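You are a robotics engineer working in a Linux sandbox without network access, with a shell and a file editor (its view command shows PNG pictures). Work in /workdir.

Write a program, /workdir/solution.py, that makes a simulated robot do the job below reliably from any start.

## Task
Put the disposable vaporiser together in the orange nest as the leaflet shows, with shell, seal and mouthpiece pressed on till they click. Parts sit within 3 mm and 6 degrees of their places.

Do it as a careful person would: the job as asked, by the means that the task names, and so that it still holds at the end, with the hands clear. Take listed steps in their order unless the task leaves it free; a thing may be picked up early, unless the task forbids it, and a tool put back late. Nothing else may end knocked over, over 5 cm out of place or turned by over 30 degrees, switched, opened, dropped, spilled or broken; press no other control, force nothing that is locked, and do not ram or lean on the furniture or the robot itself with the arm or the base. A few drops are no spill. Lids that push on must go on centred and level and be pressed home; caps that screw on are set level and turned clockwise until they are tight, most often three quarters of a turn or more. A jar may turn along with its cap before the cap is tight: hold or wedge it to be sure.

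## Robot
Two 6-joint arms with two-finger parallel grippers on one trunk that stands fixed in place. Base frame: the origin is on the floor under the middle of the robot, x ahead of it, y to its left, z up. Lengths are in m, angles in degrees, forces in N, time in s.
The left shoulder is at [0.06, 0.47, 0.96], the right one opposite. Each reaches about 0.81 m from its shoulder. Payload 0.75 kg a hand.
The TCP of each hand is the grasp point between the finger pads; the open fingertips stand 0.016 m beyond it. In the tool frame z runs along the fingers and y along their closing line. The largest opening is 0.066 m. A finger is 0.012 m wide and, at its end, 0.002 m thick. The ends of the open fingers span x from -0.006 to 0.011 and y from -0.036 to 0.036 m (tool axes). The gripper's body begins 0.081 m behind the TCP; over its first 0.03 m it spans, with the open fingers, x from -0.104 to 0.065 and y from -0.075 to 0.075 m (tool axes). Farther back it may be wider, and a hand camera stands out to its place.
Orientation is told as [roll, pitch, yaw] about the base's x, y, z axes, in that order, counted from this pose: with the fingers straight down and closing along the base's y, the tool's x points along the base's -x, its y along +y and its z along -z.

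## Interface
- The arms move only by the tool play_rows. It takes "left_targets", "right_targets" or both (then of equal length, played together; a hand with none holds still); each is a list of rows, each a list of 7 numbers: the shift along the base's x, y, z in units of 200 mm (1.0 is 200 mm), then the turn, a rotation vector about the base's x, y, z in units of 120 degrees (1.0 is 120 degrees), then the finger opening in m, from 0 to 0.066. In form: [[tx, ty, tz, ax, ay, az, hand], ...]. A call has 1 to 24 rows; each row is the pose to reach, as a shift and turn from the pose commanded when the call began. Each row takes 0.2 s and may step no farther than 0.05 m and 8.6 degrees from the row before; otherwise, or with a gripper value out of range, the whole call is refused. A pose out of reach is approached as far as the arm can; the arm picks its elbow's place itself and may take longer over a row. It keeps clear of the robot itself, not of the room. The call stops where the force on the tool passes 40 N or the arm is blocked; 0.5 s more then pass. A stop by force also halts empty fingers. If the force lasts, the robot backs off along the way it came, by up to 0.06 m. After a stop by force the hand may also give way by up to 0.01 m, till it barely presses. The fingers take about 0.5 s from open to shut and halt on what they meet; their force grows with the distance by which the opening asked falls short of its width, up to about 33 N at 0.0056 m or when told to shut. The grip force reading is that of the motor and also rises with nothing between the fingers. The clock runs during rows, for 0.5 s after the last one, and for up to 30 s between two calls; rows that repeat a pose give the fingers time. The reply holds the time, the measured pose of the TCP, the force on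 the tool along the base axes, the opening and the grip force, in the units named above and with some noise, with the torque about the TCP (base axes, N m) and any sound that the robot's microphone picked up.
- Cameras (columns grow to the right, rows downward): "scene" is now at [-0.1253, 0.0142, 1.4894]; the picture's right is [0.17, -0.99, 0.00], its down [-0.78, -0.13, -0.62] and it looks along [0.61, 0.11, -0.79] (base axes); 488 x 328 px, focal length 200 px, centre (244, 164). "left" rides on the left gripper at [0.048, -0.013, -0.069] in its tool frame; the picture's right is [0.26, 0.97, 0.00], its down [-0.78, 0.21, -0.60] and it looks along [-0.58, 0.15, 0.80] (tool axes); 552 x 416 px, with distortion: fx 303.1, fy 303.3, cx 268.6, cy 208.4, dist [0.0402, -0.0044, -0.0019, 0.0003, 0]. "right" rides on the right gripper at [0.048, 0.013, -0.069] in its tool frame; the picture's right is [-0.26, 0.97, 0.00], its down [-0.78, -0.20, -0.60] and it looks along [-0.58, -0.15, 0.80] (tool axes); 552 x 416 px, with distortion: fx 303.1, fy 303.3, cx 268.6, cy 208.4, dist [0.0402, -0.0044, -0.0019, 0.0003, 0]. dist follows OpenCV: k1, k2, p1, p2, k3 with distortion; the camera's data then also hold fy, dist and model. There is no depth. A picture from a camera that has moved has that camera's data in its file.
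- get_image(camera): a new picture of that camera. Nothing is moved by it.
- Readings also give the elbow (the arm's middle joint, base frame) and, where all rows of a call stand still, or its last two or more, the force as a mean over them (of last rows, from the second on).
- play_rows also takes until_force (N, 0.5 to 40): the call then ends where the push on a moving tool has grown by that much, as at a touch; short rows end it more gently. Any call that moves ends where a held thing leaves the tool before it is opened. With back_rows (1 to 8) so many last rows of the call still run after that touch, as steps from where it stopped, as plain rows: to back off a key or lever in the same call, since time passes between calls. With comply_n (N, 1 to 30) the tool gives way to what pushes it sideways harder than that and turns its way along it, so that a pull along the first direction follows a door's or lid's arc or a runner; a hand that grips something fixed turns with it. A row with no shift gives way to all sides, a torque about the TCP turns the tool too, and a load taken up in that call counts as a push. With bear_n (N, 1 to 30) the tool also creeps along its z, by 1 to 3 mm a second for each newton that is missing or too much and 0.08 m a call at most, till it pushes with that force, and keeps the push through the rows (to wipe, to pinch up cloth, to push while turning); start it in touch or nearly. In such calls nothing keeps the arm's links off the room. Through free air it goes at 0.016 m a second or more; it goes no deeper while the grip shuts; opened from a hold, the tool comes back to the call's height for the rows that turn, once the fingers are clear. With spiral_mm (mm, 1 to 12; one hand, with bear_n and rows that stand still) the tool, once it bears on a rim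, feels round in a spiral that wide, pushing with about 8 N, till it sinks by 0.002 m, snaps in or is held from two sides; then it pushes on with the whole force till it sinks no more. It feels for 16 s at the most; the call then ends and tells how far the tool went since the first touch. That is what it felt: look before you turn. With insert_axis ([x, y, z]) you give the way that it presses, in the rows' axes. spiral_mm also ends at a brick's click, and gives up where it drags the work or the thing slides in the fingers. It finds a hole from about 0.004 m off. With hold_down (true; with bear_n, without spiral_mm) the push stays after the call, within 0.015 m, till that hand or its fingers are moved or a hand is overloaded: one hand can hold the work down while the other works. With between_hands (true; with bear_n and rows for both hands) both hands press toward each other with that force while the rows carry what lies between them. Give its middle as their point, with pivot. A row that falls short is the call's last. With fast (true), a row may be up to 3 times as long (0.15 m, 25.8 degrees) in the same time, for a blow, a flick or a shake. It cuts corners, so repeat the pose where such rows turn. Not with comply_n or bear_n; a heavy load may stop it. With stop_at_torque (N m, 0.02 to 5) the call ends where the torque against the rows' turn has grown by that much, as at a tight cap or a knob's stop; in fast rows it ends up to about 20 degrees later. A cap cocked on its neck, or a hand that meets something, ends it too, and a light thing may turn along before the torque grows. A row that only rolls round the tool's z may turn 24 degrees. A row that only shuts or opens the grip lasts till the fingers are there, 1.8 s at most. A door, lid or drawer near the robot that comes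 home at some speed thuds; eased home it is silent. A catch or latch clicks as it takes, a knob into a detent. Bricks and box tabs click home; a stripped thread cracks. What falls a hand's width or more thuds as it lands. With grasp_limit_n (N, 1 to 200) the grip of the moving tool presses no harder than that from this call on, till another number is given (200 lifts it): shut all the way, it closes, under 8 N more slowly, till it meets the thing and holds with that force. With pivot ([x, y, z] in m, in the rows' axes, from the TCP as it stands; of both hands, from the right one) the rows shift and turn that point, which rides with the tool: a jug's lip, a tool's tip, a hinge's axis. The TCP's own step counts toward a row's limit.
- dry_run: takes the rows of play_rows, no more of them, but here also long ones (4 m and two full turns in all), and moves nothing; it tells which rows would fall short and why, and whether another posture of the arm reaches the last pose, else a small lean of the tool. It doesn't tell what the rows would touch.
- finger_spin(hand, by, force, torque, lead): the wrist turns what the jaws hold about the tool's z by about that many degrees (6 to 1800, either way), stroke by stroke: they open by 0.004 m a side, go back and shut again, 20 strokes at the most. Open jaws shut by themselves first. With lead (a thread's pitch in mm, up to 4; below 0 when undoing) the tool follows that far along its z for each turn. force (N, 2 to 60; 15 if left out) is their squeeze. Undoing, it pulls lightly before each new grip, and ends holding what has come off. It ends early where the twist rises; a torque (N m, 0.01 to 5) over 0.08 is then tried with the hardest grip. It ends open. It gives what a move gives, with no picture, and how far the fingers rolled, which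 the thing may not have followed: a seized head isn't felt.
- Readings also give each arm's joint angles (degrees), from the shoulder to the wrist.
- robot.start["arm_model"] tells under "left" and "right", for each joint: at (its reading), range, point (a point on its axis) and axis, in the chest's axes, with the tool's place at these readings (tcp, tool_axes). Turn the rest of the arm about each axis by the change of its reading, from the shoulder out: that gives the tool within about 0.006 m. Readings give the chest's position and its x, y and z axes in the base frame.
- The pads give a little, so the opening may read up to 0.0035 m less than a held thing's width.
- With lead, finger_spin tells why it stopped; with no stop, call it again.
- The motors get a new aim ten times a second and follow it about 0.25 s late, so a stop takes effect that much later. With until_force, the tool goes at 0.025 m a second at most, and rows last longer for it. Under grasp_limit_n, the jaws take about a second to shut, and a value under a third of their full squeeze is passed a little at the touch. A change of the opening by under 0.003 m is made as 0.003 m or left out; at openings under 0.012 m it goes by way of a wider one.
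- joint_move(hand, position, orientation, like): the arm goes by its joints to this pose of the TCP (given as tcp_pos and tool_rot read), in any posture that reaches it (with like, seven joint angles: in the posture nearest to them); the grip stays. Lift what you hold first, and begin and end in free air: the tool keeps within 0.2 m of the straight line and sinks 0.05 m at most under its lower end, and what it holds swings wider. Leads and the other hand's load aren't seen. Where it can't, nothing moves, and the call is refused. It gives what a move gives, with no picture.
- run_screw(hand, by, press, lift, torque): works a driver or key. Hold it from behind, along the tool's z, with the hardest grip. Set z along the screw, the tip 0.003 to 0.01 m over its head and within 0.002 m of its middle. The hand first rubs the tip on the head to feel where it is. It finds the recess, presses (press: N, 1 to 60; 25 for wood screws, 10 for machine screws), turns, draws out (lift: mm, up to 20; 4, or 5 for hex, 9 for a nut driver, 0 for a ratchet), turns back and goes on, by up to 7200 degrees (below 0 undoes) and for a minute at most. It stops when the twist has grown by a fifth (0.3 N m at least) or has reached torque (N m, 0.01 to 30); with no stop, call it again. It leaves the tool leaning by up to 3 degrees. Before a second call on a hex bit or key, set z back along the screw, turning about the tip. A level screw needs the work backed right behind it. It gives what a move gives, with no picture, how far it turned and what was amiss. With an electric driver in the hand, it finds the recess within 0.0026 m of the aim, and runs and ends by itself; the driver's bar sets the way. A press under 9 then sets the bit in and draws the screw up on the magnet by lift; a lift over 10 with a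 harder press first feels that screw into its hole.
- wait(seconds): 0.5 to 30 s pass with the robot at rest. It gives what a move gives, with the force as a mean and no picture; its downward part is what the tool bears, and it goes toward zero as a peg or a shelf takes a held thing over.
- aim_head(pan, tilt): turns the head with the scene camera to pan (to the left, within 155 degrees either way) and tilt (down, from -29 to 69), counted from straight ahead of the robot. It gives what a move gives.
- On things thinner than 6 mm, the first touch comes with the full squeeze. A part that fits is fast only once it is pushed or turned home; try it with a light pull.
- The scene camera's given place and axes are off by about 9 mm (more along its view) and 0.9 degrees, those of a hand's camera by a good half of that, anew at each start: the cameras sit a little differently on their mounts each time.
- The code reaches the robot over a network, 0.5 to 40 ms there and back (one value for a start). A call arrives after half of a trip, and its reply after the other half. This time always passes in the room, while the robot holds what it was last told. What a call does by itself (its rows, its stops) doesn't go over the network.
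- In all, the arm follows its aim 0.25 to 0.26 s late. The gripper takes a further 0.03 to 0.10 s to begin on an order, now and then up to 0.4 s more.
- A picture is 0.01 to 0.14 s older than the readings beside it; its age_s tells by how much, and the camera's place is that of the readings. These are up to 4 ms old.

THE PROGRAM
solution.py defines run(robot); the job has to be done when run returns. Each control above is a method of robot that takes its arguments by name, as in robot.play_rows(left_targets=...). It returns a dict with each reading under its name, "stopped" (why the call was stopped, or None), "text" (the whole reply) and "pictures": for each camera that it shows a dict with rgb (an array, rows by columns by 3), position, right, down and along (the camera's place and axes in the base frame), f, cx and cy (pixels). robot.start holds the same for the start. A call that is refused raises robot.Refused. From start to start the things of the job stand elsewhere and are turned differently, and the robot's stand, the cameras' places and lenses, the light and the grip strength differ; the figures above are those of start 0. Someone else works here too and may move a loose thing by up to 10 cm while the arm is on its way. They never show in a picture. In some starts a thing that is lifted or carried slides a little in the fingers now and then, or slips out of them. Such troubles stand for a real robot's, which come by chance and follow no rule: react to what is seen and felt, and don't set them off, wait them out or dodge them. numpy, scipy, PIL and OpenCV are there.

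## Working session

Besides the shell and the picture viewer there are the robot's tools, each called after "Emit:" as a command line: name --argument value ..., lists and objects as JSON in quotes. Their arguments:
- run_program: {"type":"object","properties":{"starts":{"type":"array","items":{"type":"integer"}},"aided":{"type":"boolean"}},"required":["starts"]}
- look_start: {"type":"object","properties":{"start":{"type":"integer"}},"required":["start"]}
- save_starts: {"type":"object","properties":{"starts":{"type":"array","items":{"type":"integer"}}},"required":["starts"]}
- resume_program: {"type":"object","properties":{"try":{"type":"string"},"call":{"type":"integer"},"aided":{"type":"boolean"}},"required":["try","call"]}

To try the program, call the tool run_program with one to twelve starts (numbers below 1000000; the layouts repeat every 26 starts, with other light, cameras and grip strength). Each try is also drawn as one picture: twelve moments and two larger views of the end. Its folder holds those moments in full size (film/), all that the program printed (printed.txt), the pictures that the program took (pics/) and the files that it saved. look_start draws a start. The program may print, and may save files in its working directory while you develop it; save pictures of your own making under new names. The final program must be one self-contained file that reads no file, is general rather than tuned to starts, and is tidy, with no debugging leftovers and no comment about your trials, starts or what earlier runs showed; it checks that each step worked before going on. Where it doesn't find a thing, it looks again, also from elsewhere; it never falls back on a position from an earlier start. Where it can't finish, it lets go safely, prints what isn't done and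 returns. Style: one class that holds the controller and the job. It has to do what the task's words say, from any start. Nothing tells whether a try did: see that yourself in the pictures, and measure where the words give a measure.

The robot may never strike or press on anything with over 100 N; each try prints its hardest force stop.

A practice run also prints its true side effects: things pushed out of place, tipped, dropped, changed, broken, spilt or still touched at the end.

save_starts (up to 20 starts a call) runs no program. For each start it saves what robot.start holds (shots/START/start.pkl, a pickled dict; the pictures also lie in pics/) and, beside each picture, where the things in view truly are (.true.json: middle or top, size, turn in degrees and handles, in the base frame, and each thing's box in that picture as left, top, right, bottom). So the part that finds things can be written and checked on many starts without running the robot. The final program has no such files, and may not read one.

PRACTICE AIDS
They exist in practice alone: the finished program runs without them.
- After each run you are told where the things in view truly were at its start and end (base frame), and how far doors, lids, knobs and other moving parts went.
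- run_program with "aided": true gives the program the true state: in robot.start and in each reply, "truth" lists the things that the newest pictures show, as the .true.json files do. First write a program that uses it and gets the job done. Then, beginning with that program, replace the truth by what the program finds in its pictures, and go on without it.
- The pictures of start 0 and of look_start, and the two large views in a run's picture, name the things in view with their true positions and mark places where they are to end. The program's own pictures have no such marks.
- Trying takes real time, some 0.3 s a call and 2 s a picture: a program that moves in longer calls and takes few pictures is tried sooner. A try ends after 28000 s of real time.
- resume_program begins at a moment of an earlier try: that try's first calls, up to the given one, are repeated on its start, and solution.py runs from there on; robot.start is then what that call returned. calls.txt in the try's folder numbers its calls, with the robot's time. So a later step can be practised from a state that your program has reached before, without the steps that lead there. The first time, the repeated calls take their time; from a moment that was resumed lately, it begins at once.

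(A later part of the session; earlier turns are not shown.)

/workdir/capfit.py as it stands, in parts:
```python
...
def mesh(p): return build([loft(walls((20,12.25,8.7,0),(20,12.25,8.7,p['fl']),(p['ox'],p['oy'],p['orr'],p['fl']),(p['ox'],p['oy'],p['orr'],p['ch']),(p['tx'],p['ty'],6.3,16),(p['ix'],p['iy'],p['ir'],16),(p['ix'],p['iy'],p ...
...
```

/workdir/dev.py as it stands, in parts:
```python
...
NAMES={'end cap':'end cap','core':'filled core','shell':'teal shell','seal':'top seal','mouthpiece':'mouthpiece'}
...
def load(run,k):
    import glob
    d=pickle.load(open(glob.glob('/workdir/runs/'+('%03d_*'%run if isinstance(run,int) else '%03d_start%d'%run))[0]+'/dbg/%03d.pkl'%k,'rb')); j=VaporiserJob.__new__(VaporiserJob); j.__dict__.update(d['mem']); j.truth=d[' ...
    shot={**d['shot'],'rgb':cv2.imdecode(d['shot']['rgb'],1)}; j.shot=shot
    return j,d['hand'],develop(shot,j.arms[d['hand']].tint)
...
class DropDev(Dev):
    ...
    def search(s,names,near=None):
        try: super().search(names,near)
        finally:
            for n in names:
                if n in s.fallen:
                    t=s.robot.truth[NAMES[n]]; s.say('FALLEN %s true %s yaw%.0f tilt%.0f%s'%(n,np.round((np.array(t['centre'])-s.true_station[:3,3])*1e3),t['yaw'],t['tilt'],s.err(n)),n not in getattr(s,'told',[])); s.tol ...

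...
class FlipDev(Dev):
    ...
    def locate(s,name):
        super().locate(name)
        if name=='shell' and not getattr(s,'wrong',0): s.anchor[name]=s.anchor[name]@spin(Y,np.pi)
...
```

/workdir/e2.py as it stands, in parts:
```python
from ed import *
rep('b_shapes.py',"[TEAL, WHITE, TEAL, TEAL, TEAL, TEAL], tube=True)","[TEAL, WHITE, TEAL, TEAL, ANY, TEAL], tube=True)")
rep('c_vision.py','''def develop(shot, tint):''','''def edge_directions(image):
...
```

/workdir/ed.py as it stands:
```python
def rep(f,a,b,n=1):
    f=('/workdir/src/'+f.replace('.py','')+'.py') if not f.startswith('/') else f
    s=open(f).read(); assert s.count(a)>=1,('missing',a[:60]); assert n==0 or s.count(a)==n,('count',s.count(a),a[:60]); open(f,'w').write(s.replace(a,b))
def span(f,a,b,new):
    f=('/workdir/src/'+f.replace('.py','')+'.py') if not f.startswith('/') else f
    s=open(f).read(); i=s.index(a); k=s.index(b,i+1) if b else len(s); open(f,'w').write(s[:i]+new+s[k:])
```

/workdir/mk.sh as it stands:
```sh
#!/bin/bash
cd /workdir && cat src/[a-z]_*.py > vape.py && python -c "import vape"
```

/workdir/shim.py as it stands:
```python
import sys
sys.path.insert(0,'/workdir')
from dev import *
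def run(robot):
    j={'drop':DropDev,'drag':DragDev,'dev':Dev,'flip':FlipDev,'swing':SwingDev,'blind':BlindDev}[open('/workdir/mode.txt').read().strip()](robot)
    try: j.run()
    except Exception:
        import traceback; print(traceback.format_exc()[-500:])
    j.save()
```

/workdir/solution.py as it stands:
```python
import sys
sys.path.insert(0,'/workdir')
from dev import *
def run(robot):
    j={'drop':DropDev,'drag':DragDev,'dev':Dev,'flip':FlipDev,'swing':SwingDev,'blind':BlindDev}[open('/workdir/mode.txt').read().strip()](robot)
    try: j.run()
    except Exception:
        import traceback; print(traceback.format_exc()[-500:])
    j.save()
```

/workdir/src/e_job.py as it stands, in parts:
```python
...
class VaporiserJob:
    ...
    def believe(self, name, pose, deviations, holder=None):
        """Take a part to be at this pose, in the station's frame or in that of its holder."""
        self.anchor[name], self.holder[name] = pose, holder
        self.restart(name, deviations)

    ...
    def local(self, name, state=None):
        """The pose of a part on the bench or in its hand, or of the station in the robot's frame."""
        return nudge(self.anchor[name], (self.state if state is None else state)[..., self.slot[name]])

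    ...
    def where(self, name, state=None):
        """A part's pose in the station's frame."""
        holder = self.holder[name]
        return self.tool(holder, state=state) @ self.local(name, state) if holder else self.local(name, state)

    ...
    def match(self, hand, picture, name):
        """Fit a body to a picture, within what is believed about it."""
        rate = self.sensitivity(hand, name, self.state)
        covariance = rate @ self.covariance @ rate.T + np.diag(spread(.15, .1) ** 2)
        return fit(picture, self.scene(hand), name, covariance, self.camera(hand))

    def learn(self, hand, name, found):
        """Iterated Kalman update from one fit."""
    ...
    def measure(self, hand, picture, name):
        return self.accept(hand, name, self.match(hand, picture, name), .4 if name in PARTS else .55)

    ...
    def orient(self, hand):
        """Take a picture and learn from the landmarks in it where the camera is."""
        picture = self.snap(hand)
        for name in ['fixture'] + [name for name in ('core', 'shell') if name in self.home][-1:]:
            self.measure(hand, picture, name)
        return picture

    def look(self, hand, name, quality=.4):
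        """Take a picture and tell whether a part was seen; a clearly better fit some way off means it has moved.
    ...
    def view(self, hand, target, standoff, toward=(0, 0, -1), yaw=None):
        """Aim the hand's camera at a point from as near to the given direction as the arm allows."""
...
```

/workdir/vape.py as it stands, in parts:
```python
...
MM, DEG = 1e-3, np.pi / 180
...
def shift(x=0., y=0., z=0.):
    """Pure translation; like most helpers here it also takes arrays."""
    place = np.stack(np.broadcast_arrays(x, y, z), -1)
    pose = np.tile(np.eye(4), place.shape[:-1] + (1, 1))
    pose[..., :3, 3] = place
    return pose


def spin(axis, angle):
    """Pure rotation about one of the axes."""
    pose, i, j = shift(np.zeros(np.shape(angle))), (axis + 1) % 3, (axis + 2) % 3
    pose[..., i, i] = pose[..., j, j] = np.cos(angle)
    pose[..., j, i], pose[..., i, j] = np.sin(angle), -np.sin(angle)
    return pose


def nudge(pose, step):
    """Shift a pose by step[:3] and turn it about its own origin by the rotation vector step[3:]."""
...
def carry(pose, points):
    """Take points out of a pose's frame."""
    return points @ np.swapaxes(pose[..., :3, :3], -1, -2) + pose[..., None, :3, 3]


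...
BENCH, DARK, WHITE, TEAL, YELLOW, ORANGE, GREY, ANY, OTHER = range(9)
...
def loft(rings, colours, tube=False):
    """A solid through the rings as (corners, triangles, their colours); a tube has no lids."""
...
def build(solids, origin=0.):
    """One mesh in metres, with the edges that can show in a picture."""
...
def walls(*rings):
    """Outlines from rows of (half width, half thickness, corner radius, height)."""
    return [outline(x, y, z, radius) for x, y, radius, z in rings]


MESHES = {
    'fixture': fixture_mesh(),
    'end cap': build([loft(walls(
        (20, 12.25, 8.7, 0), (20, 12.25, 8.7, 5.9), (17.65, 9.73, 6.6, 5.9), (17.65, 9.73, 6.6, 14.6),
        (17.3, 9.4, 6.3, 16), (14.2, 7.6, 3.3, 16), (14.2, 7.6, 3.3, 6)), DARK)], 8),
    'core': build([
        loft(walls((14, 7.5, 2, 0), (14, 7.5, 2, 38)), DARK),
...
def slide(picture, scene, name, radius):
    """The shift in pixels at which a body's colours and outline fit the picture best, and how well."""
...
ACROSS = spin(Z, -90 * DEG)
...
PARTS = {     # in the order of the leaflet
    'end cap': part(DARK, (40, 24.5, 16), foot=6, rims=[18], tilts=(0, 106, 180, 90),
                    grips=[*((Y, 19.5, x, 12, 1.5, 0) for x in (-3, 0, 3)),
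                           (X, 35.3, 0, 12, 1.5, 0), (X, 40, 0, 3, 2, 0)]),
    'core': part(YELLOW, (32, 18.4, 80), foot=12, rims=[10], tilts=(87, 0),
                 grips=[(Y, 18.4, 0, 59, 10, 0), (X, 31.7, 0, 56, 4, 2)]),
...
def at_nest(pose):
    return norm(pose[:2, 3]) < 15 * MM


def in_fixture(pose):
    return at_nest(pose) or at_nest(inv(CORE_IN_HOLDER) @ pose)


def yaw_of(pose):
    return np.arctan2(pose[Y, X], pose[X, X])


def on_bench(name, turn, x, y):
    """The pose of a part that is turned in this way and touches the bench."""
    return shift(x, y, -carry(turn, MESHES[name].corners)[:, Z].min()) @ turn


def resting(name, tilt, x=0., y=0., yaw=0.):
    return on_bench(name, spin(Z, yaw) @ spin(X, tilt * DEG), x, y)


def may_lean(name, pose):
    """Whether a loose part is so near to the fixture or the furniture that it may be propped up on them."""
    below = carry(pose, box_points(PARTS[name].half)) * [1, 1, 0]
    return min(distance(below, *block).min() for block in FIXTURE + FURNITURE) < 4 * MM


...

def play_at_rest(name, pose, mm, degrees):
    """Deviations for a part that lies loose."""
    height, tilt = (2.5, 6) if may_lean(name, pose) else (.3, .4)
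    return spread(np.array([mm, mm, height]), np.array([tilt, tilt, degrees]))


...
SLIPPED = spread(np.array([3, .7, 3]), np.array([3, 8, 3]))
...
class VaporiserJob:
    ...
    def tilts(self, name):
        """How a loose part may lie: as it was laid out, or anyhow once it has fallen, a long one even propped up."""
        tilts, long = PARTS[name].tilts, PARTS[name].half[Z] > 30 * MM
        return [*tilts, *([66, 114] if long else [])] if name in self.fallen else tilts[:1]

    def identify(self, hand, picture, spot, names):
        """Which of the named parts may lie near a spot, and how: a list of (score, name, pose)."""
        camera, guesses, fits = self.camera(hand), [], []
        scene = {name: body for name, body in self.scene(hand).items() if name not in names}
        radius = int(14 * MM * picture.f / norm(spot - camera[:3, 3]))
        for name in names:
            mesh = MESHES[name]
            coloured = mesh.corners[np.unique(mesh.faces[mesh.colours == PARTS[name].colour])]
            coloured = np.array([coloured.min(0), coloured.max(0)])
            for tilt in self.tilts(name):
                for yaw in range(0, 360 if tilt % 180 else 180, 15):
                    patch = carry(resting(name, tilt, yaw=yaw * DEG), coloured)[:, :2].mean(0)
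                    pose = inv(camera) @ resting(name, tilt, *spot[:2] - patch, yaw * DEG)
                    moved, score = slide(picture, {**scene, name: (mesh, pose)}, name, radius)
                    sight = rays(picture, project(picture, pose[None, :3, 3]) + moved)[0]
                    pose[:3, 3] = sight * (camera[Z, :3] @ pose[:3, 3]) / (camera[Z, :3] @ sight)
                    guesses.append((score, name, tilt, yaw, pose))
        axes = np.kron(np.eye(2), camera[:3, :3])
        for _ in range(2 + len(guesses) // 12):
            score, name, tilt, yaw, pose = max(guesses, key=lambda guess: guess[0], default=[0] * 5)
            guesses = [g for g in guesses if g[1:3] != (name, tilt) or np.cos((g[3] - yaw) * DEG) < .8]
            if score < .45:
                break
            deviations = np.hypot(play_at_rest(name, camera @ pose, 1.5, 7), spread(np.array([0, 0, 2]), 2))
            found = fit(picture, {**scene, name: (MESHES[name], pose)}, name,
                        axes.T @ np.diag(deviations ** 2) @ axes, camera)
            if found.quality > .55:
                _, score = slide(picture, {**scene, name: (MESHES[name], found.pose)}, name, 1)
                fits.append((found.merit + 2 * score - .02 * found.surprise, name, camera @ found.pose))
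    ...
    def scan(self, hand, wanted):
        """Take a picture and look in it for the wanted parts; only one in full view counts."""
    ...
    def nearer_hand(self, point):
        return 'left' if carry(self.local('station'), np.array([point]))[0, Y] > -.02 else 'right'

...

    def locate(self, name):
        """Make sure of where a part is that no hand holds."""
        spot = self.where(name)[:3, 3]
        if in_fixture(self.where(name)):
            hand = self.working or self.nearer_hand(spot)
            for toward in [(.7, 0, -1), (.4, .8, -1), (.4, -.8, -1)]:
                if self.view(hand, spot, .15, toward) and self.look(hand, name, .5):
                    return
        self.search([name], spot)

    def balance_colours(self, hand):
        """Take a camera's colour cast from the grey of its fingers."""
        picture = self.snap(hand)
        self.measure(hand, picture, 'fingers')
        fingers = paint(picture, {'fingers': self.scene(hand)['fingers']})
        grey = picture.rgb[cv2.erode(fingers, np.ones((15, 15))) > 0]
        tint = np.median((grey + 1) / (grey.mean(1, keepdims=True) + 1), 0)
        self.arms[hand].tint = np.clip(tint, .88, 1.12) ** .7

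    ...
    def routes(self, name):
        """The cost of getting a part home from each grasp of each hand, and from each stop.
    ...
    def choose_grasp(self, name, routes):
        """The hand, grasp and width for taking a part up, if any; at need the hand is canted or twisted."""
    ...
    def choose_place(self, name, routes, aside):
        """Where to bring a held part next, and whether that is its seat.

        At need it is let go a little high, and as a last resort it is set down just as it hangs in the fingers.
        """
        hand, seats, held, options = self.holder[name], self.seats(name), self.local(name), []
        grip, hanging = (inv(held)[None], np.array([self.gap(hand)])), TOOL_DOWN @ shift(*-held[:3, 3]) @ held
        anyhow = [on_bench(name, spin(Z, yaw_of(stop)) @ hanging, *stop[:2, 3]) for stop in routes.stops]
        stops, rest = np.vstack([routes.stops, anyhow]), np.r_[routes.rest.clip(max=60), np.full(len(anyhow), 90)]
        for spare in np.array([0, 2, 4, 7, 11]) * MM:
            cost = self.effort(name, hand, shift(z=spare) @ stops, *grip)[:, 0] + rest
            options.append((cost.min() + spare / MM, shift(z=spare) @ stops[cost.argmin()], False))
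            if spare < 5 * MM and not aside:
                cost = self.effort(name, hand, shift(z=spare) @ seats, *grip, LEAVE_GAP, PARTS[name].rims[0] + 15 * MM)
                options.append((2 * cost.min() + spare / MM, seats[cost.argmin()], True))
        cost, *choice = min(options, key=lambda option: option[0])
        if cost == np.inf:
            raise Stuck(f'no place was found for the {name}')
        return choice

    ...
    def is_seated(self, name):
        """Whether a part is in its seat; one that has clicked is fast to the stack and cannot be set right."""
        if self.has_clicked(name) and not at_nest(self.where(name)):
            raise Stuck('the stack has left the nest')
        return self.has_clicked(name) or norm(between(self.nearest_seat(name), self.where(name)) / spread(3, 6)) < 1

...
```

```bash
cd /workdir && export OMP_NUM_THREADS=1 OPENBLAS_NUM_THREADS=1 && cat > capfit2.py <<'E'
from capfit import *
from multiprocessing import Pool
def val(p):
    vape.MESHES['end cap']=mesh(p); out={k:[] for k in cnt}
    for kind,j,h,pic in S:
        f=j.match(h,pic,'end cap'); out[kind].append((f.merit,f.quality,f.surprise))
    M=np.array([np.mean(v,0) for v in out.values()]); return M[:,0].sum()+.3*M[:,1].sum()-.025*M[:,2].sum(),M.round(3).ravel()
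p={**base,'fz':3.5,'ix':14.5,'iy':7.7}; step=dict(fz=1,fl=.35,ox=.25,oy=.2,orr=.8,ch=.6,tx=.25,ty=.2,ix=.25,iy=.15,ir=.8)
with Pool(2) as P:
    best=val(p); print(best,flush=True)
    for rnd in range(3):
        for k in step:
            c=[{**p,k:round(p[k]+s*step[k],2)} for s in(-1,1)]; r=P.map(val,c); i=int(r[1][0]>r[0][0])
            if r[i][0]>best[0]+.001: p,best=c[i],r[i]; print(k,p[k],round(best[0],3),best[1],flush=True)
print(p)
E
timeout 575 python capfit2.py
```

```text
(np.float64(2.109152858303089), array([0.53, 0.75, 2.05, 0.57, 0.79, 1.13, 0.44, 0.75, 1.3 ]))
oy 9.93 2.116 [0.52 0.75 2.04 0.57 0.8  1.17 0.43 0.77 1.3 ]
tx 17.05 2.18 [0.54 0.76 1.93 0.59 0.83 1.   0.44 0.8  1.53]
iy 7.85 2.19 [0.54 0.76 1.86 0.59 0.83 1.08 0.46 0.81 1.84]
fl 6.25 2.2 [0.55 0.76 1.83 0.59 0.83 1.08 0.46 0.8  1.81]
ch 14.0 2.201 [0.55 0.77 1.83 0.59 0.83 1.06 0.46 0.79 1.78]
ty 9.2 2.208 [0.55 0.78 1.69 0.59 0.83 1.11 0.47 0.78 1.99]
oy 10.13 2.211 [0.55 0.77 1.6  0.6  0.83 1.24 0.47 0.8  2.1 ]
{'fl': 6.25, 'ox': 17.65, 'oy': 10.13, 'orr': 6.6, 'ch': 14.0, 'tx': 17.05, 'ty': 9.2, 'ix': 14.5, 'iy': 7.85, 'ir': 3.3, 'fz': 3.5}
```

```bash
cd /workdir && export OMP_NUM_THREADS=1 OPENBLAS_NUM_THREADS=1 && cat > capfit3.py <<'E'
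from capfit import *
import copy
P={'old':base,'new':{'fl': 6.25, 'ox': 17.65, 'oy': 10.13, 'orr': 6.6, 'ch': 14.0, 'tx': 17.05, 'ty': 9.2, 'ix': 14.5, 'iy': 7.85, 'ir': 3.3, 'fz': 3.5},
 'mid':{'fl': 6.1, 'ox': 17.65, 'oy': 9.9, 'orr': 6.6, 'ch': 14.3, 'tx': 17.05, 'ty': 9.3, 'ix': 14.5, 'iy': 7.8, 'ir': 3.3, 'fz': 3.5},
 'floor':{**base,'fz':3.5},'deep':{'fl': 6.1, 'ox': 17.65, 'oy': 9.9, 'orr': 6.6, 'ch': 14.3, 'tx': 17.05, 'ty': 9.3, 'ix': 14.5, 'iy': 7.8, 'ir': 3.3, 'fz': 2.}}
for nm,p in P.items():
    vape.MESHES['end cap']=mesh(p); out={k:[] for k in cnt}
    for kind,j0,h,pic in S:
        j=copy.copy(j0); j.anchor=dict(j0.anchor); j.state=j0.state.copy(); j.covariance=j0.covariance.copy(); j.holder=dict(j0.holder)
        n='end cap'; pose=j.local(n); j.believe(n,pose,SLIPPED if kind=='held' else play_at_rest(n,pose,7,12),j.holder[n])
        f=j.match(h,pic,n); j.learn(h,n,f); W=j.where(n); t=j.truth[n]
        e=(W[:3,3]-np.array(t['centre'])+j.true_station[:3,3])*1e3; out[kind].append([*e,np.degrees(np.arccos(W[2,2].clip(-1,1)))-t['tilt']])
    print(nm)
    for k,v in out.items(): v=np.array(v); print('  ',k,'mean',v.mean(0).round(2),'rms',np.sqrt((v**2).mean(0)).round(2),'max',np.abs(v).max(0).round(1))
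E
python capfit3.py
```

```text
old
   nest mean [-1.83 -0.52  2.44  5.03] rms [2.63 0.68 2.76 5.21] max [5.  1.2 4.9 7.4]
   bench mean [-0.19  0.14  0.46  1.24] rms [0.71 0.4  0.59 1.29] max [2.5 0.8 1.3 2.1]
   held mean [-0.13 -0.17  0.11  1.3 ] rms [0.65 0.99 1.07 3.24] max [ 1.8  3.7  2.4 10.8]
new
   nest mean [-1.49 -0.32  1.96  3.  ] rms [2.32 0.49 2.5  3.47] max [4.9 0.9 6.4 6.3]
   bench mean [-0.23  0.17  0.36  0.92] rms [0.76 0.4  0.43 1.  ] max [2.5 0.9 0.9 1.6]
   held mean [-0.21 -0.1   0.01  0.72] rms [0.75 1.12 1.09 2.07] max [2.1 3.6 4.2 6.5]
mid
   nest mean [-1.08 -0.41  1.52  3.24] rms [1.75 0.54 1.69 3.55] max [3.7 1.1 4.2 5.3]
   bench mean [-0.23  0.17  0.4   0.98] rms [0.73 0.41 0.47 1.05] max [2.4 0.8 1.1 1.7]
   held mean [-0.17 -0.11  0.14  0.56] rms [0.61 0.89 0.76 2.11] max [1.4 3.7 1.5 8.2]
floor
   nest mean [-1.87 -0.5   2.81  4.22] rms [2.65 0.72 3.07 4.3 ] max [4.3 1.8 4.8 5.2]
   bench mean [-0.18  0.14  0.51  1.17] rms [0.69 0.41 0.62 1.23] max [2.5 0.8 1.3 1.9]
   held mean [-0.19 -0.18  0.29  1.01] rms [0.72 0.94 1.04 2.64] max [2.  4.  1.7 5.8]
deep
   nest mean [-0.36 -0.47  1.1   1.84] rms [0.84 0.61 1.21 1.99] max [3.  1.3 2.5 3.7]
   bench mean [-0.23  0.18  0.41  0.95] rms [0.73 0.41 0.49 1.01] max [2.4 0.8 1.1 1.7]
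   held mean [-0.1  -0.22 -0.04  0.19] rms [0.7  1.08 1.1  1.36] max [1.5 3.7 4.3 4.2]
```

```bash
cd /workdir && export OMP_NUM_THREADS=1 OPENBLAS_NUM_THREADS=1 && cat > capfit4.py <<'E'
from capfit import *
import copy
from multiprocessing import Pool
def val(p):
    vape.MESHES['end cap']=mesh(p); out={k:[] for k in cnt}; mer=[]
    for kind,j0,h,pic in S:
        j=copy.copy(j0); j.anchor=dict(j0.anchor); j.state=j0.state.copy(); j.covariance=j0.covariance.copy(); j.holder=dict(j0.holder)
        n='end cap'; pose=j.local(n); j.believe(n,pose,SLIPPED if kind=='held' else play_at_rest(n,pose,7,12),j.holder[n])
        f=j.match(h,pic,n); j.learn(h,n,f); W=j.where(n); t=j.truth[n]; mer.append(f.merit)
        e=(W[:3,3]-np.array(t['centre'])+j.true_station[:3,3])*1e3; out[kind].append([norm(e),abs(np.degrees(np.arccos(W[2,2].clip(-1,1)))-t['tilt'])])
    M=np.array([np.mean(v,0) for v in out.values()]); return -(M[:,0].sum()+.4*M[:,1].sum())+15*np.mean(mer),np.r_[M.ravel(),np.mean(mer)].round(3)
p={'fl': 6.1, 'ox': 17.65, 'oy': 9.9, 'orr': 6.6, 'ch': 14.3, 'tx': 17.05, 'ty': 9.3, 'ix': 14.5, 'iy': 7.8, 'ir': 3.3, 'fz': 2.}
step=dict(fz=.6,fl=.3,ox=.25,oy=.2,tx=.25,ty=.2,ix=.25,iy=.15,ir=.8,ch=.6)
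with Pool(2) as P:
    best=val(p); print(best,flush=True)
    for rnd in range(3):
        for k in step:
            c=[{**p,k:round(p[k]+s*step[k],2)} for s in(-1,1)]; r=P.map(val,c); i=int(r[1][0]>r[0][0])
            if r[i][0]>best[0]+.04: p,best=c[i],r[i]; print(k,p[k],round(best[0],3),best[1],flush=True)
print(p)
E
timeout 575 python capfit4.py
```

```text
(np.float64(3.1181583340316052), array([1.44, 1.84, 0.84, 0.95, 1.31, 0.98, 0.55]))
fz 1.4 3.231 [1.47 1.47 0.85 0.95 1.34 0.96 0.55]
fl 5.8 3.443 [1.41 1.44 0.79 0.9  1.25 0.86 0.55]
oy 10.1 3.757 [1.34 1.25 0.78 0.9  1.11 0.99 0.55]
ix 14.75 3.988 [1.01 1.37 0.71 0.96 1.19 0.85 0.55]
{'fl': 5.8, 'ox': 17.65, 'oy': 10.1, 'orr': 6.6, 'ch': 14.3, 'tx': 17.05, 'ty': 9.3, 'ix': 14.75, 'iy': 7.8, 'ir': 3.3, 'fz': 1.4}
```

```bash
cd /workdir && export OMP_NUM_THREADS=1 OPENBLAS_NUM_THREADS=1 && python - <<'E'
from ed import *
span('b_shapes',"    'end cap': build([loft(walls(","    'core': build([","""    'end cap': build([loft(walls(
        (20, 12.25, 8.7, 0), (20, 12.25, 8.7, 5.8), (17.65, 10.1, 6.6, 5.8), (17.65, 10.1, 6.6, 14.3),
        (17.05, 9.3, 6.3, 16), (14.75, 7.8, 3.3, 16), (14.75, 7.8, 3.3, 1.4)), DARK)], 8),
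""")
span('f_find','    def locate(self, name):','    def balance_colours','''    def locate(self, name):
        """Make sure of where a part is that no hand holds; one that seems amiss in the nest is seen from all sides."""
        spot, seen = self.where(name)[:3, 3], False
        if in_fixture(self.where(name)):
            hand = self.working or self.nearer_hand(spot)
            for toward in [(.7, 0, -1), (.4, .8, -1), (.4, -.8, -1)]:
                seen |= self.view(hand, spot, .15, toward) and self.look(hand, name, .5)
                if seen and (self.is_seated(name) or not at_nest(self.where(name))):
                    break
        if not seen:
            self.search([name], spot)

''')
E
./mk.sh; cat > bias.py <<'E'
# error of a loose fit against the truth, per part and situation
from dev import *
import glob,re,vape,copy
def sample(name,n=30,seed=0,runs=(26,27,28,39)):
    C=[]
    for d in sorted(glob.glob('runs/0*_start*')):
        r=int(d[5:8]); st=int(d.split('start')[1])
        if r not in runs: continue
        for l in open(d+'/log.txt'):
            m=re.match(r'\s+pic(\d+) c(\d+) (\w) %s\s+ok'%name,l)
            if m: C.append((r,st,int(m[1])))
    R=np.random.default_rng(seed); S=[]; cnt={'nest':0,'bench':0,'held':0}
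    for i in R.permutation(len(C)):
        c=C[i]; j,h,pic=load(c[:2],c[2])
        if name not in j.holder or name in j.home: continue
        kind='held' if j.holder[name] else 'nest' if at_nest(j.where(name)) else 'bench'
        if cnt[kind]>=n: continue
        j.snap=lambda hand:pic; j.orient(h); j.measure(h,pic,name); t=j.truth[NAMES[name]]
        if norm(j.where(name)[:3,3]-np.array(t['centre'])+j.true_station[:3,3])>.006: continue
        cnt[kind]+=1; S.append((kind,j,h,pic,c))
        if min(cnt.values())>=n: break
    return S
def errors(S,n):
    out={}
    for kind,j0,h,pic,c in S:
        j=copy.copy(j0); j.anchor=dict(j0.anchor); j.state=j0.state.copy(); j.covariance=j0.covariance.copy(); j.holder=dict(j0.holder)
        pose=j.local(n); j.believe(n,pose,SLIPPED if kind=='held' else play_at_rest(n,pose,7,12),j.holder[n])
        f=j.match(h,pic,n)
        if not f.points: continue
        j.learn(h,n,f); W=j.where(n); t=j.truth[NAMES[n]]
        e=(W[:3,3]-np.array(t['centre'])+j.true_station[:3,3])*1e3; out.setdefault(kind,[]).append([*e,np.degrees(np.arccos(W[2,2].clip(-1,1)))-t['tilt'],f.merit,f.quality])
    return {k:np.array(out[k]) for k in sorted(out)}
if __name__=='__main__':
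    for n in sys.argv[1:]:
        print(n)
        for k,v in errors(sample(n,40,1),n).items(): print('  ',k,'mean',v.mean(0).round(2),'rms',np.sqrt((v[:,:4]**2).mean(0)).round(2),'max',np.abs(v[:,:4]).max(0).round(1))
E
(python bias.py 'end cap' core shell > o0.txt & python bias.py seal mouthpiece > o1.txt; wait); cat o0.txt o1.txt
```

```text
end cap
   bench mean [-0.01  0.06  0.25  0.73  0.6   0.84] rms [0.57 0.31 0.32 0.8 ] max [2.2 0.7 0.7 1.5]
   held mean [ 0.07 -0.07 -0.05  0.57  0.45  0.76] rms [0.54 0.71 0.91 2.  ] max [1.8 1.9 2.7 6. ]
   nest mean [ 0.21 -0.5   0.53  1.79  0.57  0.76] rms [0.5  1.08 1.04 2.72] max [ 1.9  5.5  2.9 13. ]
core
   bench mean [-0.15  0.    0.08  0.55  0.67  0.89] rms [0.46 0.51 0.46 1.43] max [1.5 1.5 1.3 3.6]
   held mean [-0.06 -0.18 -0.16 -0.49  0.55  0.84] rms [0.45 0.91 0.73 3.62] max [ 1.   5.1  3.9 22.1]
   nest mean [-0.14  0.13  0.09  1.94  0.69  0.91] rms [0.78 0.37 0.47 2.67] max [2.7 0.8 1.  7.6]
shell
   bench mean [-0.19 -0.27  0.09 -0.09  0.72  0.9 ] rms [0.65 0.83 0.53 0.2 ] max [2.1 4.6 1.1 0.5]
   held mean [-0.06  0.3   0.35  0.15  0.61  0.82] rms [0.83 0.7  1.26 1.02] max [3.  1.7 4.6 5.3]
   nest mean [-0.31  0.16  0.88  0.42  0.69  0.89] rms [0.51 0.31 0.96 0.54] max [1.7 0.7 1.6 2. ]
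seal
   bench mean [-0.22  0.12 -0.08  0.49  0.67  0.94] rms [0.44 0.52 0.27 0.61] max [1.2 1.2 0.5 2.1]
   held mean [-0.4  -0.14  0.26  2.25  0.52  0.92] rms [ 1.13  0.62  1.12 11.29] max [ 3.   1.8  3.4 70.7]
   nest mean [-0.36 -0.11  0.66  1.84  0.63  0.9 ] rms [0.55 0.29 1.1  3.3 ] max [ 1.   1.2  2.3 16.2]
mouthpiece
   bench mean [ 0.39 -0.07 -0.18  0.73  0.47  0.71] rms [0.72 0.63 0.34 1.95] max [1.5 1.5 1.  8.4]
   held mean [-0.06  0.08  0.19 -0.36  0.46  0.77] rms [1.8  0.85 1.76 6.3 ] max [ 7.7  3.3  8.4 33.1]
   nest mean [ 0.06 -0.01 -0.21  1.46  0.49  0.88] rms [1.08 0.35 0.9  1.76] max [4.6 1.4 3.3 6. ]
```

```bash
cd /workdir && export OMP_NUM_THREADS=1 OPENBLAS_NUM_THREADS=1 && grep -n "tilts\|resting\|on_bench\|yaw_of" src/*.py dev.py | cut -c1-170
```

```text
src/d_station.py:24:def part(colour, size, foot, rims, tilts, grips, clicks=0, press_gap=0):
src/d_station.py:27:    It can rest at the tilts; it is laid out at the first. A grip is (closing axis, width there, x
src/d_station.py:43:                  rims=np.array(rims) * MM, tilts=tilts, grasps=np.array(grasps), widths=np.array(widths),
src/d_station.py:48:    'end cap': part(DARK, (40, 24.5, 16), foot=6, rims=[18], tilts=(0, 106, 180, 90),
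src/d_station.py:51:    'core': part(YELLOW, (32, 18.4, 80), foot=12, rims=[10], tilts=(87, 0),
src/d_station.py:53:    'shell': part(TEAL, (40, 24.8, 78), foot=12.5, rims=[71, 10], tilts=(90, 0, 180), clicks=1, press_gap=29,
src/d_station.py:55:    'seal': part(WHITE, (35, 20, 21), foot=83.5, rims=[8], tilts=(0, 90, 180, 139), clicks=2,
src/d_station.py:57:    'mouthpiece': part(DARK, (40, 25, 36), foot=90.5, rims=[11], tilts=(113, 0, 90), clicks=3,
src/d_station.py:70:def yaw_of(pose):
src/d_station.py:74:def on_bench(name, turn, x, y):
src/d_station.py:79:def resting(name, tilt, x=0., y=0., yaw=0.):
src/d_station.py:80:    return on_bench(name, spin(Z, yaw) @ spin(X, tilt * DEG), x, y)
src/d_station.py:93:    options = [resting(name, side * tilt, *pose[:2, 3], yaw_of(pose)) for tilt in PARTS[name].tilts for side in (1, -1)]
src/f_find.py:45:    def tilts(self, name):
src/f_find.py:47:        tilts, long = PARTS[name].tilts, PARTS[name].half[Z] > 30 * MM
src/f_find.py:48:        return [*tilts, *([66, 114] if long else [])] if name in self.fallen else tilts[:1]
src/f_find.py:59:            for tilt in self.tilts(name):
src/f_find.py:61:                    patch = carry(resting(name, tilt, yaw=yaw * DEG), coloured)[:, :2].mean(0)
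src/f_find.py:62:                    pose = inv(camera) @ resting(name, tilt, *spot[:2] - patch, yaw * DEG)
src/g_plan.py:49:        tilts, step = [(part.tilts[0],) * 2], 20
src/g_plan.py:51:            tilts = [(0, 0), (25, 0), (-25, 0), *((side * part.tilts[1],) * 2 for side in (1, -1))]
src/g_plan.py:53:        return np.moveaxis([[resting(name, tilt, *spot[:2], yaw * DEG) for tilt in pair]
src/g_plan.py:54:                            for pair in tilts for spot in spots for yaw in range(0, 360, step)], 1, 0)
src/g_plan.py:115:        anyhow = [on_bench(name, spin(Z, yaw_of(stop)) @ hanging, *stop[:2, 3]) for stop in routes.stops]
```

```bash
cd /workdir && export OMP_NUM_THREADS=1 OPENBLAS_NUM_THREADS=1 && python - <<'E'
from ed import *
rep('d_station','''    It can rest at the tilts; it is laid out at the first. A grip is (closing axis, width there, x
    and z of the spot, how far the fingertips reach past the spot, its drawback); the hand may come
    to it from any side. Once the part is home, so many clicks have been heard in all. It is pressed
    from above, by fingertips that stand press_gap apart on a diagonal.
    """
''','''    It is laid out at the first of the tilts; after a fall it may rest or be propped up at any, or lie
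    on its narrow side. A grip is (closing axis, width there, x and z of the spot, how far the fingertips
    reach past the spot, its drawback); the hand may come to it from any side. Once the part is home, so
    many clicks have been heard in all. It is pressed from above, by fingertips that stand press_gap
    apart on a diagonal.
    """
    rests = [spin(X, tilt * DEG) for tilt in tilts]
    rests += [rest @ ACROSS for rest in rests if abs(rest[Z, Z]) < .3]
''')
rep('d_station','''                  rims=np.array(rims) * MM, tilts=tilts, grasps=np.array(grasps), widths=np.array(widths),
                  drawbacks=np.array(drawbacks), clicks=clicks, presses=np.array(presses), press_gap=press_gap * MM)''',
'''                  rims=np.array(rims) * MM, tilts=tilts, rests=np.array(rests), grasps=np.array(grasps),
                  widths=np.array(widths), drawbacks=np.array(drawbacks), clicks=clicks, presses=np.array(presses),
                  press_gap=press_gap * MM)''')
rep('d_station','tilts=(87, 0),','tilts=(87, 0, 66, 112),')
rep('d_station','tilts=(90, 0, 180), clicks=1, press_gap=29,','tilts=(90, 0, 180, 66, 114), clicks=1, press_gap=29,')
span('d_station','def yaw_of(pose):','def may_lean','''def on_bench(name, turn, x=0., y=0., yaw=0.):
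    """The pose of a part that is turned in this way, then about the vertical, and touches the bench."""
    return shift(x, y, -carry(turn, MESHES[name].corners)[:, Z].min()) @ spin(Z, yaw) @ turn


''')
span('d_station','    options = [resting(','def play_at_rest','''    ups = PARTS[name].rests[:, Z, :3]
    up = max(np.vstack([ups, ups * [-1, -1, 1]]) @ pose[:3, :3].T, key=lambda axis: axis[Z])
    return on_bench(name, nudge(pose, [*-pose[:3, 3], *np.cross(up, [0, 0, 1])]), *pose[:2, 3])


''')
span('f_find','    def tilts(self, name):','    def identify','')
span('f_find','            for tilt in self.tilts(name):','                    moved, score = slide(','''            for way, rest in enumerate(PARTS[name].rests[:None if name in self.fallen else 1]):
                for yaw in range(0, 360 if abs(rest[Z, Z]) < .99 else 180, 15):
                    patch = carry(on_bench(name, rest, yaw=yaw * DEG), coloured)[:, :2].mean(0)
                    pose = inv(camera) @ on_bench(name, rest, *spot[:2] - patch, yaw * DEG)
''')
rep('f_find','guesses.append((score, name, tilt, yaw, pose))','guesses.append((score, name, way, yaw, pose))')
rep('f_find','score, name, tilt, yaw, pose = max(','score, name, way, yaw, pose = max(')
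rep('f_find','g[1:3] != (name, tilt)','g[1:3] != (name, way)')
rep('g_plan','''[[resting(name, tilt, *spot[:2], yaw * DEG) for tilt in pair]''','''[[on_bench(name, spin(X, tilt * DEG), *spot[:2], yaw * DEG) for tilt in pair]''')
rep('g_plan','''        At need it is let go a little high, and as a last resort it is set down just as it hangs in the fingers.
''','''        At need it is let go a little high; as a last resort it is set down upright, or as it hangs in the fingers.
''')
span('g_plan','        anyhow = [on_bench(','        for spare in np.array([0, 2, 4, 7, 11])','''        anyhow = [on_bench(name, turn, *stop[:2, 3], np.arctan2(stop[Y, X], stop[X, X]))
                  for turn in (np.eye(4), hanging) for stop in routes.stops]
        stops = np.vstack([routes.stops, anyhow])
        rest = np.r_[routes.rest.clip(max=60), np.repeat([80, 100], len(routes.stops))]
''')
E
./mk.sh; awk 'length>120' vape.py; grep -n "resting\|yaw_of" vape.py; cat > t1.py <<'E'
from dev import *
import glob,time
# the shell on its narrow side
F=sorted(glob.glob('runs/039_start7/dbg/*.pkl')); print(len(F))
for k in list(range(80,84))+list(range(95,103)):
    j,h,pic=load((39,7),k); j.snap=lambda hand:pic; t=time.time(); j.holder.pop('shell',None); j.scan(h,['shell']); T=j.truth['teal shell']
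    print(k,'fallen' if 'shell' in j.fallen else '',round(time.time()-t,1),(np.round((j.where('shell')[:3,3]-np.array(T['centre'])+j.true_station[:3,3])*1e3,1),j.where('shell')[2,:3]) if 'shell' in j.holder else None)
    if 'shell' in j.holder and k<84:
        r=j.routes('shell'); c=j.choose_grasp('shell',r); print('   grasp',c and (c[0],c[2]))
E
python t1.py
```

```text
138
80 fallen 6.2 None
81 fallen 2.9 None
82 fallen 2.1 None
83 fallen 8.4 (array([-0.3, -0.6, -0.1]), array([-1., -0., -0.]))
   grasp ('right', np.float64(0.024800000000000003))
95 fallen 0.0 None
96 fallen 6.3 (array([-0.2, -0.3,  0.1]), array([-1.  , -0.  , -0.01]))
97 fallen 1.9 None
98 fallen 7.0 (array([-0.4, -0.6, -0.1]), array([-1., -0., -0.]))
99 fallen 4.4 None
100 fallen 3.0 None
101 fallen 0.1 None
102 fallen 6.7 (array([-0.1, -0.3,  0.1]), array([-1.  , -0.01,  0.  ]))
```

```bash
cd /workdir; echo blind > mode.txt; cp shim.py solution.py
```

```text
(no output)
```

Emit:
run_program --starts '[52013,2,20,5]' --aided true

```text
start 52013: the program ran to its end; ended at 978 s after 434 calls; force stops 0; side effects: none; picture: runs/040_start52013/film.png
truly, at the start (base frame, m): end cap middle [0.301, 0.201, 0.768], turned -85.0 degrees; filled core middle [0.42, 0.26, 0.806], turned -90.0 degrees; teal shell middle [0.421, 0.01, 0.772], turned -130.0 degrees; top seal middle [0.356, 0.181, 0.771], turned 113.0 degrees; mouthpiece middle [0.351, -0.094, 0.771], turned -109.0 degrees; belt stop key middle [0.54, -0.035, 0.825], slid to -0.0 (shut 0.0, open 0.005); belt start key middle [0.54, 0.028, 0.825], slid to -0.0 (shut 0.0, open 0.005); counter zero key middle [0.54, -0.098, 0.825], slid to -0.0 (shut 0.0, open 0.005); emergency stop middle [0.533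, -0.175, 0.843], slid to -0.0 (shut 0.0, open 0.009); main switch of the belt middle [0.648, 0.028, 0.825], turned to 90.0 degrees (shut 0.0, open 90.0); belt speed dial middle [0.648, -0.048, 0.825], turned to 70.0 degrees (shut 0.0, open 140.0); reject bin middle [0.61, 0.2, 0.802], turned -90.0 degrees; bench lamp switch middle [0.648, -0.124, 0.825], turned to 90.0 degrees (shut 0.0, open 90.0); call lamp switch middle [0.648, -0.2, 0.825], turned to 0.0 degrees (shut 0.0, open 90.0); test key middle [0.519, -0.347, 0.81], slid to -0.0 (shut 0.0, open 0.005); top right parts cabinet drawer middle [0.725, 0.374, 0.929], slid to 0.0 (shut 0.0, open 0.125)
truly, at the end (base frame, m): end cap middle [0.431, 0.13, 0.779], turned -90.0 degrees; filled core middle [0.484, 0.115, 0.779], turned -101.0 degrees; teal shell middle [0.281, -0.031, 0.773], turned 160.0 degrees; top seal middle [0.356, 0.181, 0.771], turned 113.0 degrees; mouthpiece middle [0.351, -0.094, 0.771], turned -109.0 degrees; test key middle [0.519, -0.347, 0.81], slid to -0.0 (shut 0.0, open 0.005); tester power switch middle [0.573, -0.347, 0.81], turned to 90.0 degrees (shut 0.0, open 90.0); emergency stop middle [0.533, -0.175, 0.843], slid to -0.0 (shut 0.0, open 0.009); top right parts cabinet drawer middle [0.725, 0.374, 0.929], slid to 0.0 (shut 0.0, open 0.125); top third parts cabinet drawer middle [0.725, 0.471, 0.929], slid to 0.0 (shut 0.0, open 0.125)
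truly, parts that move: belt stop key slides from 0 (shut) to 5 (open) mm: -0 at the start, -0 to -0 on the way, -0 at the end; belt start key slides from 0 (shut) to 5 (open) mm: -0 at the start, -0 to -0 on the way, -0 at the end; counter zero key slides from 0 (shut) to 5 (open) mm: -0 at the start, -0 to -0 on the way, -0 at the end; emergency stop slides from 0 (shut) to 9 (open) mm: -0 at the start, -0 to -0 on the way, -0 at the end; main switch of the belt turns from 0 (shut) to 90 (open) degrees: 90 at the start, 90 to 90 on the way, 90 at the end; belt speed dial turns from 0 (shut) to 140 (open) degrees: 70 at the start, 70 to 70 on the way, 70 at the end; bench lamp switch turns from 0 (shut) to 90 (open) degrees: 90 at the start, 90 to 90 on the way, 90 at the end; call lamp switch turns from 0 (shut) to 90 (open) degrees: 0 at the start, 0 to 0 on the way, 0 at the end
SWING shell by 55
  [c157 play_rows] stopped in row 9 (left hand): the held thing left the tool; the commanded pose is now the measured one
HITCH c157 pic44 the left arm was stopped
SWING shell by 60
MESS core true [32. -1. 37.] yaw-90 tilt71
MESS shell true [-10.   0.  48.] yaw90 tilt74
HITCH c408 pic72 the shell does not go in
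  NO GRASP
Stopped, as no way was found to take the core.
Not fitted: core, shell, seal, mouthpiece.

start 2: the program ran to its end; ended at 702 s after 353 calls; force stops 0; side effects: none; picture: runs/040_start2/film.png
truly, at the start (base frame, m): end cap middle [0.444, -0.048, 0.768], turned -42.0 degrees; filled core middle [0.42, 0.21, 0.806], turned -90.0 degrees; teal shell middle [0.421, -0.166, 0.772], turned 140.0 degrees; top seal middle [0.304, 0.145, 0.771], turned -20.0 degrees; mouthpiece middle [0.285, 0.024, 0.771], turned 160.0 degrees; belt stop key middle [0.54, -0.085, 0.825], slid to -0.0 (shut 0.0, open 0.005); counter zero key middle [0.54, -0.148, 0.825], slid to -0.0 (shut 0.0, open 0.005); emergency stop middle [0.533, -0.225, 0.843], slid to -0.0 (shut 0.0, open 0.009); belt start key middle [0.54, -0.022, 0.825], slid to -0.0 (shut 0.0, open 0.005); reject bin middle [0.61, 0.15, 0.802], turned -90.0 degrees
truly, at the end (base frame, m): end cap middle [0.43, 0.08, 0.774], turned -90.0 degrees; teal shell middle [0.43, 0.08, 0.811], turned 90.0 degrees; mouthpiece middle [0.43, 0.08, 0.868], turned 90.0 degrees; test key middle [0.519, -0.397, 0.81], slid to -0.0 (shut 0.0, open 0.005); tester power switch middle [0.573, -0.397, 0.81], turned to 90.0 degrees (shut 0.0, open 90.0); emergency stop middle [0.533, -0.225, 0.843], slid to -0.0 (shut 0.0, open 0.009); counter zero key middle [0.54, -0.148, 0.825], slid to -0.0 (shut 0.0, open 0.005); top third parts cabinet drawer middle [0.725, 0.421, 0.929], slid to 0.0 (shut 0.0, open 0.125); call lamp switch middle [0.648, -0.25, 0.825], turned to 0.0 degrees (shut 0.0, open 90.0); top right parts cabinet drawer middle [0.725, 0.324, 0.929], slid to 0.0 (shut 0.0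, open 0.125)
truly, parts that move: belt stop key slides from 0 (shut) to 5 (open) mm: -0 at the start, -0 to -0 on the way, -0 at the end; counter zero key slides from 0 (shut) to 5 (open) mm: -0 at the start, -0 to -0 on the way, -0 at the end; emergency stop slides from 0 (shut) to 9 (open) mm: -0 at the start, -0 to -0 on the way, -0 at the end; belt start key slides from 0 (shut) to 5 (open) mm: -0 at the start, -0 to -0 on the way, -0 at the end; top third parts cabinet drawer slides from 0 (shut) to 125 (open) mm: 0 at the start, 0 to 0 on the way, 0 at the end; tester power switch turns from 0 (shut) to 90 (open) degrees: 90 at the start, 90 to 90 on the way, 90 at the end; call lamp switch turns from 0 (shut) to 90 (open) degrees: 0 at the start, 0 to 0 on the way, 0 at the end; test key slides from 0 (shut) to 5 (open) mm: -0 at the start, -0 to -0 on the way, -0 at the end
The vaporiser is put together.

start 20: the program ran to its end; ended at 765 s after 385 calls; force stops 0; side effects: none; picture: runs/040_start20/film.png
truly, at the start (base frame, m): end cap middle [0.324, 0.189, 0.768], turned 80.0 degrees; filled core middle [0.42, 0.21, 0.806], turned -90.0 degrees; teal shell middle [0.3, 0.083, 0.772], turned -49.0 degrees; top seal middle [0.465, 0.256, 0.771], turned -44.0 degrees; mouthpiece middle [0.437, -0.08, 0.771], turned -20.0 degrees; belt start key middle [0.54, -0.022, 0.825], slid to -0.0 (shut 0.0, open 0.005); belt stop key middle [0.54, -0.085, 0.825], slid to -0.0 (shut 0.0, open 0.005); top right parts cabinet drawer middle [0.725, 0.324, 0.929], slid to 0.0 (shut 0.0, open 0.125); top third parts cabinet drawer middle [0.725, 0.421, 0.929], slid to 0.0 (shut 0.0, open 0.125); counter zero key middle [0.54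, -0.148, 0.825], slid to -0.0 (shut 0.0, open 0.005); middle right parts cabinet drawer middle [0.725, 0.324, 0.858], slid to 0.0 (shut 0.0, open 0.125); middle third parts cabinet drawer middle [0.725, 0.421, 0.858], slid to 0.0 (shut 0.0, open 0.125); top second parts cabinet drawer middle [0.725, 0.518, 0.929], slid to 0.0 (shut 0.0, open 0.125); emergency stop middle [0.533, -0.225, 0.843], slid to -0.0 (shut 0.0, open 0.009); main switch of the belt middle [0.648, -0.022, 0.825], turned to 90.0 degrees (shut 0.0, open 90.0); middle second parts cabinet drawer middle [0.725, 0.518, 0.858], slid to 0.0 (shut 0.0, open 0.125)
truly, at the end (base frame, m): end cap middle [0.43, 0.08, 0.774], turned 90.0 degrees; teal shell middle [0.43, 0.08, 0.811], turned 90.0 degrees; mouthpiece middle [0.43, 0.08, 0.868], turned 90.0 degrees; test key middle [0.519, -0.397, 0.81], slid to -0.0 (shut 0.0, open 0.005); tester power switch middle [0.573, -0.397, 0.81], turned to 90.0 degrees (shut 0.0, open 90.0); emergency stop middle [0.533, -0.225, 0.843], slid to -0.0 (shut 0.0, open 0.009); counter zero key middle [0.54, -0.148, 0.825], slid to -0.0 (shut 0.0, open 0.005); top third parts cabinet drawer middle [0.725, 0.421, 0.929], slid to 0.0 (shut 0.0, open 0.125); call lamp switch middle [0.648, -0.25, 0.825], turned to 0.0 degrees (shut 0.0, open 90.0); top second parts cabinet drawer middle [0.725, 0.518, 0.929], slid to 0.0 (shut 0.0, open 0.125)
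truly, parts that move: belt start key slides from 0 (shut) to 5 (open) mm: -0 at the start, -0 to -0 on the way, -0 at the end; belt stop key slides from 0 (shut) to 5 (open) mm: -0 at the start, -0 to -0 on the way, -0 at the end; top right parts cabinet drawer slides from 0 (shut) to 125 (open) mm: 0 at the start, 0 to 0 on the way, 0 at the end; top third parts cabinet drawer slides from 0 (shut) to 125 (open) mm: 0 at the start, 0 to 0 on the way, 0 at the end; counter zero key slides from 0 (shut) to 5 (open) mm: -0 at the start, -0 to -0 on the way, -0 at the end; middle right parts cabinet drawer slides from 0 (shut) to 125 (open) mm: 0 at the start, 0 to 0 on the way, 0 at the end; middle third parts cabinet drawer slides from 0 (shut) to 125 (open) mm: 0 at the start, 0 to 0 on the way, 0 at the end; top second parts cabinet drawer slides from 0 (shut) to 125 (open) mm: 0 at the start, 0 to 0 on the way, 0 at the end
HITCH c71 pic25 the end cap is not where it was
SWING shell by -35
MESS core true [ 1.  0. 52.] yaw-90 tilt0
MESS shell true [-114.  180.   13.] yaw20 tilt90
The vaporiser is put together.

start 5: the program ran to its end; ended at 794 s after 378 calls; force stops 0; side effects: none; picture: runs/040_start5/film.png
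truly, at the start (base frame, m): end cap middle [0.544, 0.288, 0.768], turned -154.0 degrees; filled core middle [0.42, 0.21, 0.806], turned -90.0 degrees; teal shell middle [0.433, -0.098, 0.772], turned 40.0 degrees; top seal middle [0.282, -0.01, 0.771], turned 167.0 degrees; mouthpiece middle [0.365, 0.13, 0.771], turned -75.0 degrees; belt start key middle [0.54, -0.022, 0.825], slid to -0.0 (shut 0.0, open 0.005); belt stop key middle [0.54, -0.085, 0.825], slid to -0.0 (shut 0.0, open 0.005); counter zero key middle [0.54, -0.148, 0.825], slid to -0.0 (shut 0.0, open 0.005); emergency stop middle [0.533, -0.225, 0.843], slid to -0.0 (shut 0.0, open 0.009); reject bin middle [0.61, 0.15, 0.802], turned -90.0 degrees; top right parts cabinet drawer middle [0.725, 0.324, 0.929], slid to 0.0 (shut 0.0, open 0.125); middle right parts cabinet drawer middle [0.725, 0.324, 0.858], slid to 0.0 (shut 0.0, open 0.125); main switch of the belt middle [0.648, -0.022, 0.825], turned to 90.0 degrees (shut 0.0, open 90.0); belt speed dial middle [0.648, -0.098, 0.825], turned to 70.0 degrees (shut 0.0, open 140.0); top third parts cabinet drawer middle [0.725, 0.421, 0.929], slid to 0.0 (shut 0.0, open 0.125); bench lamp switch middle [0.648, -0.174, 0.825], turned to 90.0 degrees (shut 0.0, open 90.0)
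truly, at the end (base frame, m): end cap middle [0.43, 0.08, 0.774], turned -91.0 degrees; teal shell middle [0.43, 0.08, 0.811], turned 90.0 degrees; mouthpiece middle [0.43, 0.08, 0.868], turned 90.0 degrees; test key middle [0.519, -0.397, 0.81], slid to -0.0 (shut 0.0, open 0.005); tester power switch middle [0.573, -0.397, 0.81], turned to 90.0 degrees (shut 0.0, open 90.0); emergency stop middle [0.533, -0.225, 0.843], slid to -0.0 (shut 0.0, open 0.009); top third parts cabinet drawer middle [0.725, 0.421, 0.929], slid to 0.0 (shut 0.0, open 0.125); call lamp switch middle [0.648, -0.25, 0.825], turned to 0.0 degrees (shut 0.0, open 90.0)
truly, parts that move: belt start key slides from 0 (shut) to 5 (open) mm: -0 at the start, -0 to -0 on the way, -0 at the end; belt stop key slides from 0 (shut) to 5 (open) mm: -0 at the start, -0 to -0 on the way, -0 at the end; counter zero key slides from 0 (shut) to 5 (open) mm: -0 at the start, -0 to -0 on the way, -0 at the end; emergency stop slides from 0 (shut) to 9 (open) mm: -0 at the start, -0 to -0 on the way, -0 at the end; top right parts cabinet drawer slides from 0 (shut) to 125 (open) mm: 0 at the start, 0 to 0 on the way, 0 at the end; middle right parts cabinet drawer slides from 0 (shut) to 125 (open) mm: 0 at the start, 0 to 0 on the way, 0 at the end; main switch of the belt turns from 0 (shut) to 90 (open) degrees: 90 at the start, 90 to 90 on the way, 90 at the end; belt speed dial turns from 0 (shut) to 140 (open) degrees: 70 at the start, 70 to 70 on the way, 70 at the end
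SWING shell by -35
MESS core true [ 0.  0. 52.] yaw-90 tilt0
MESS shell true [-111. -206.   13.] yaw-179 tilt90
HITCH c268 pic61 the seal is not where it was
The vaporiser is put together.
```

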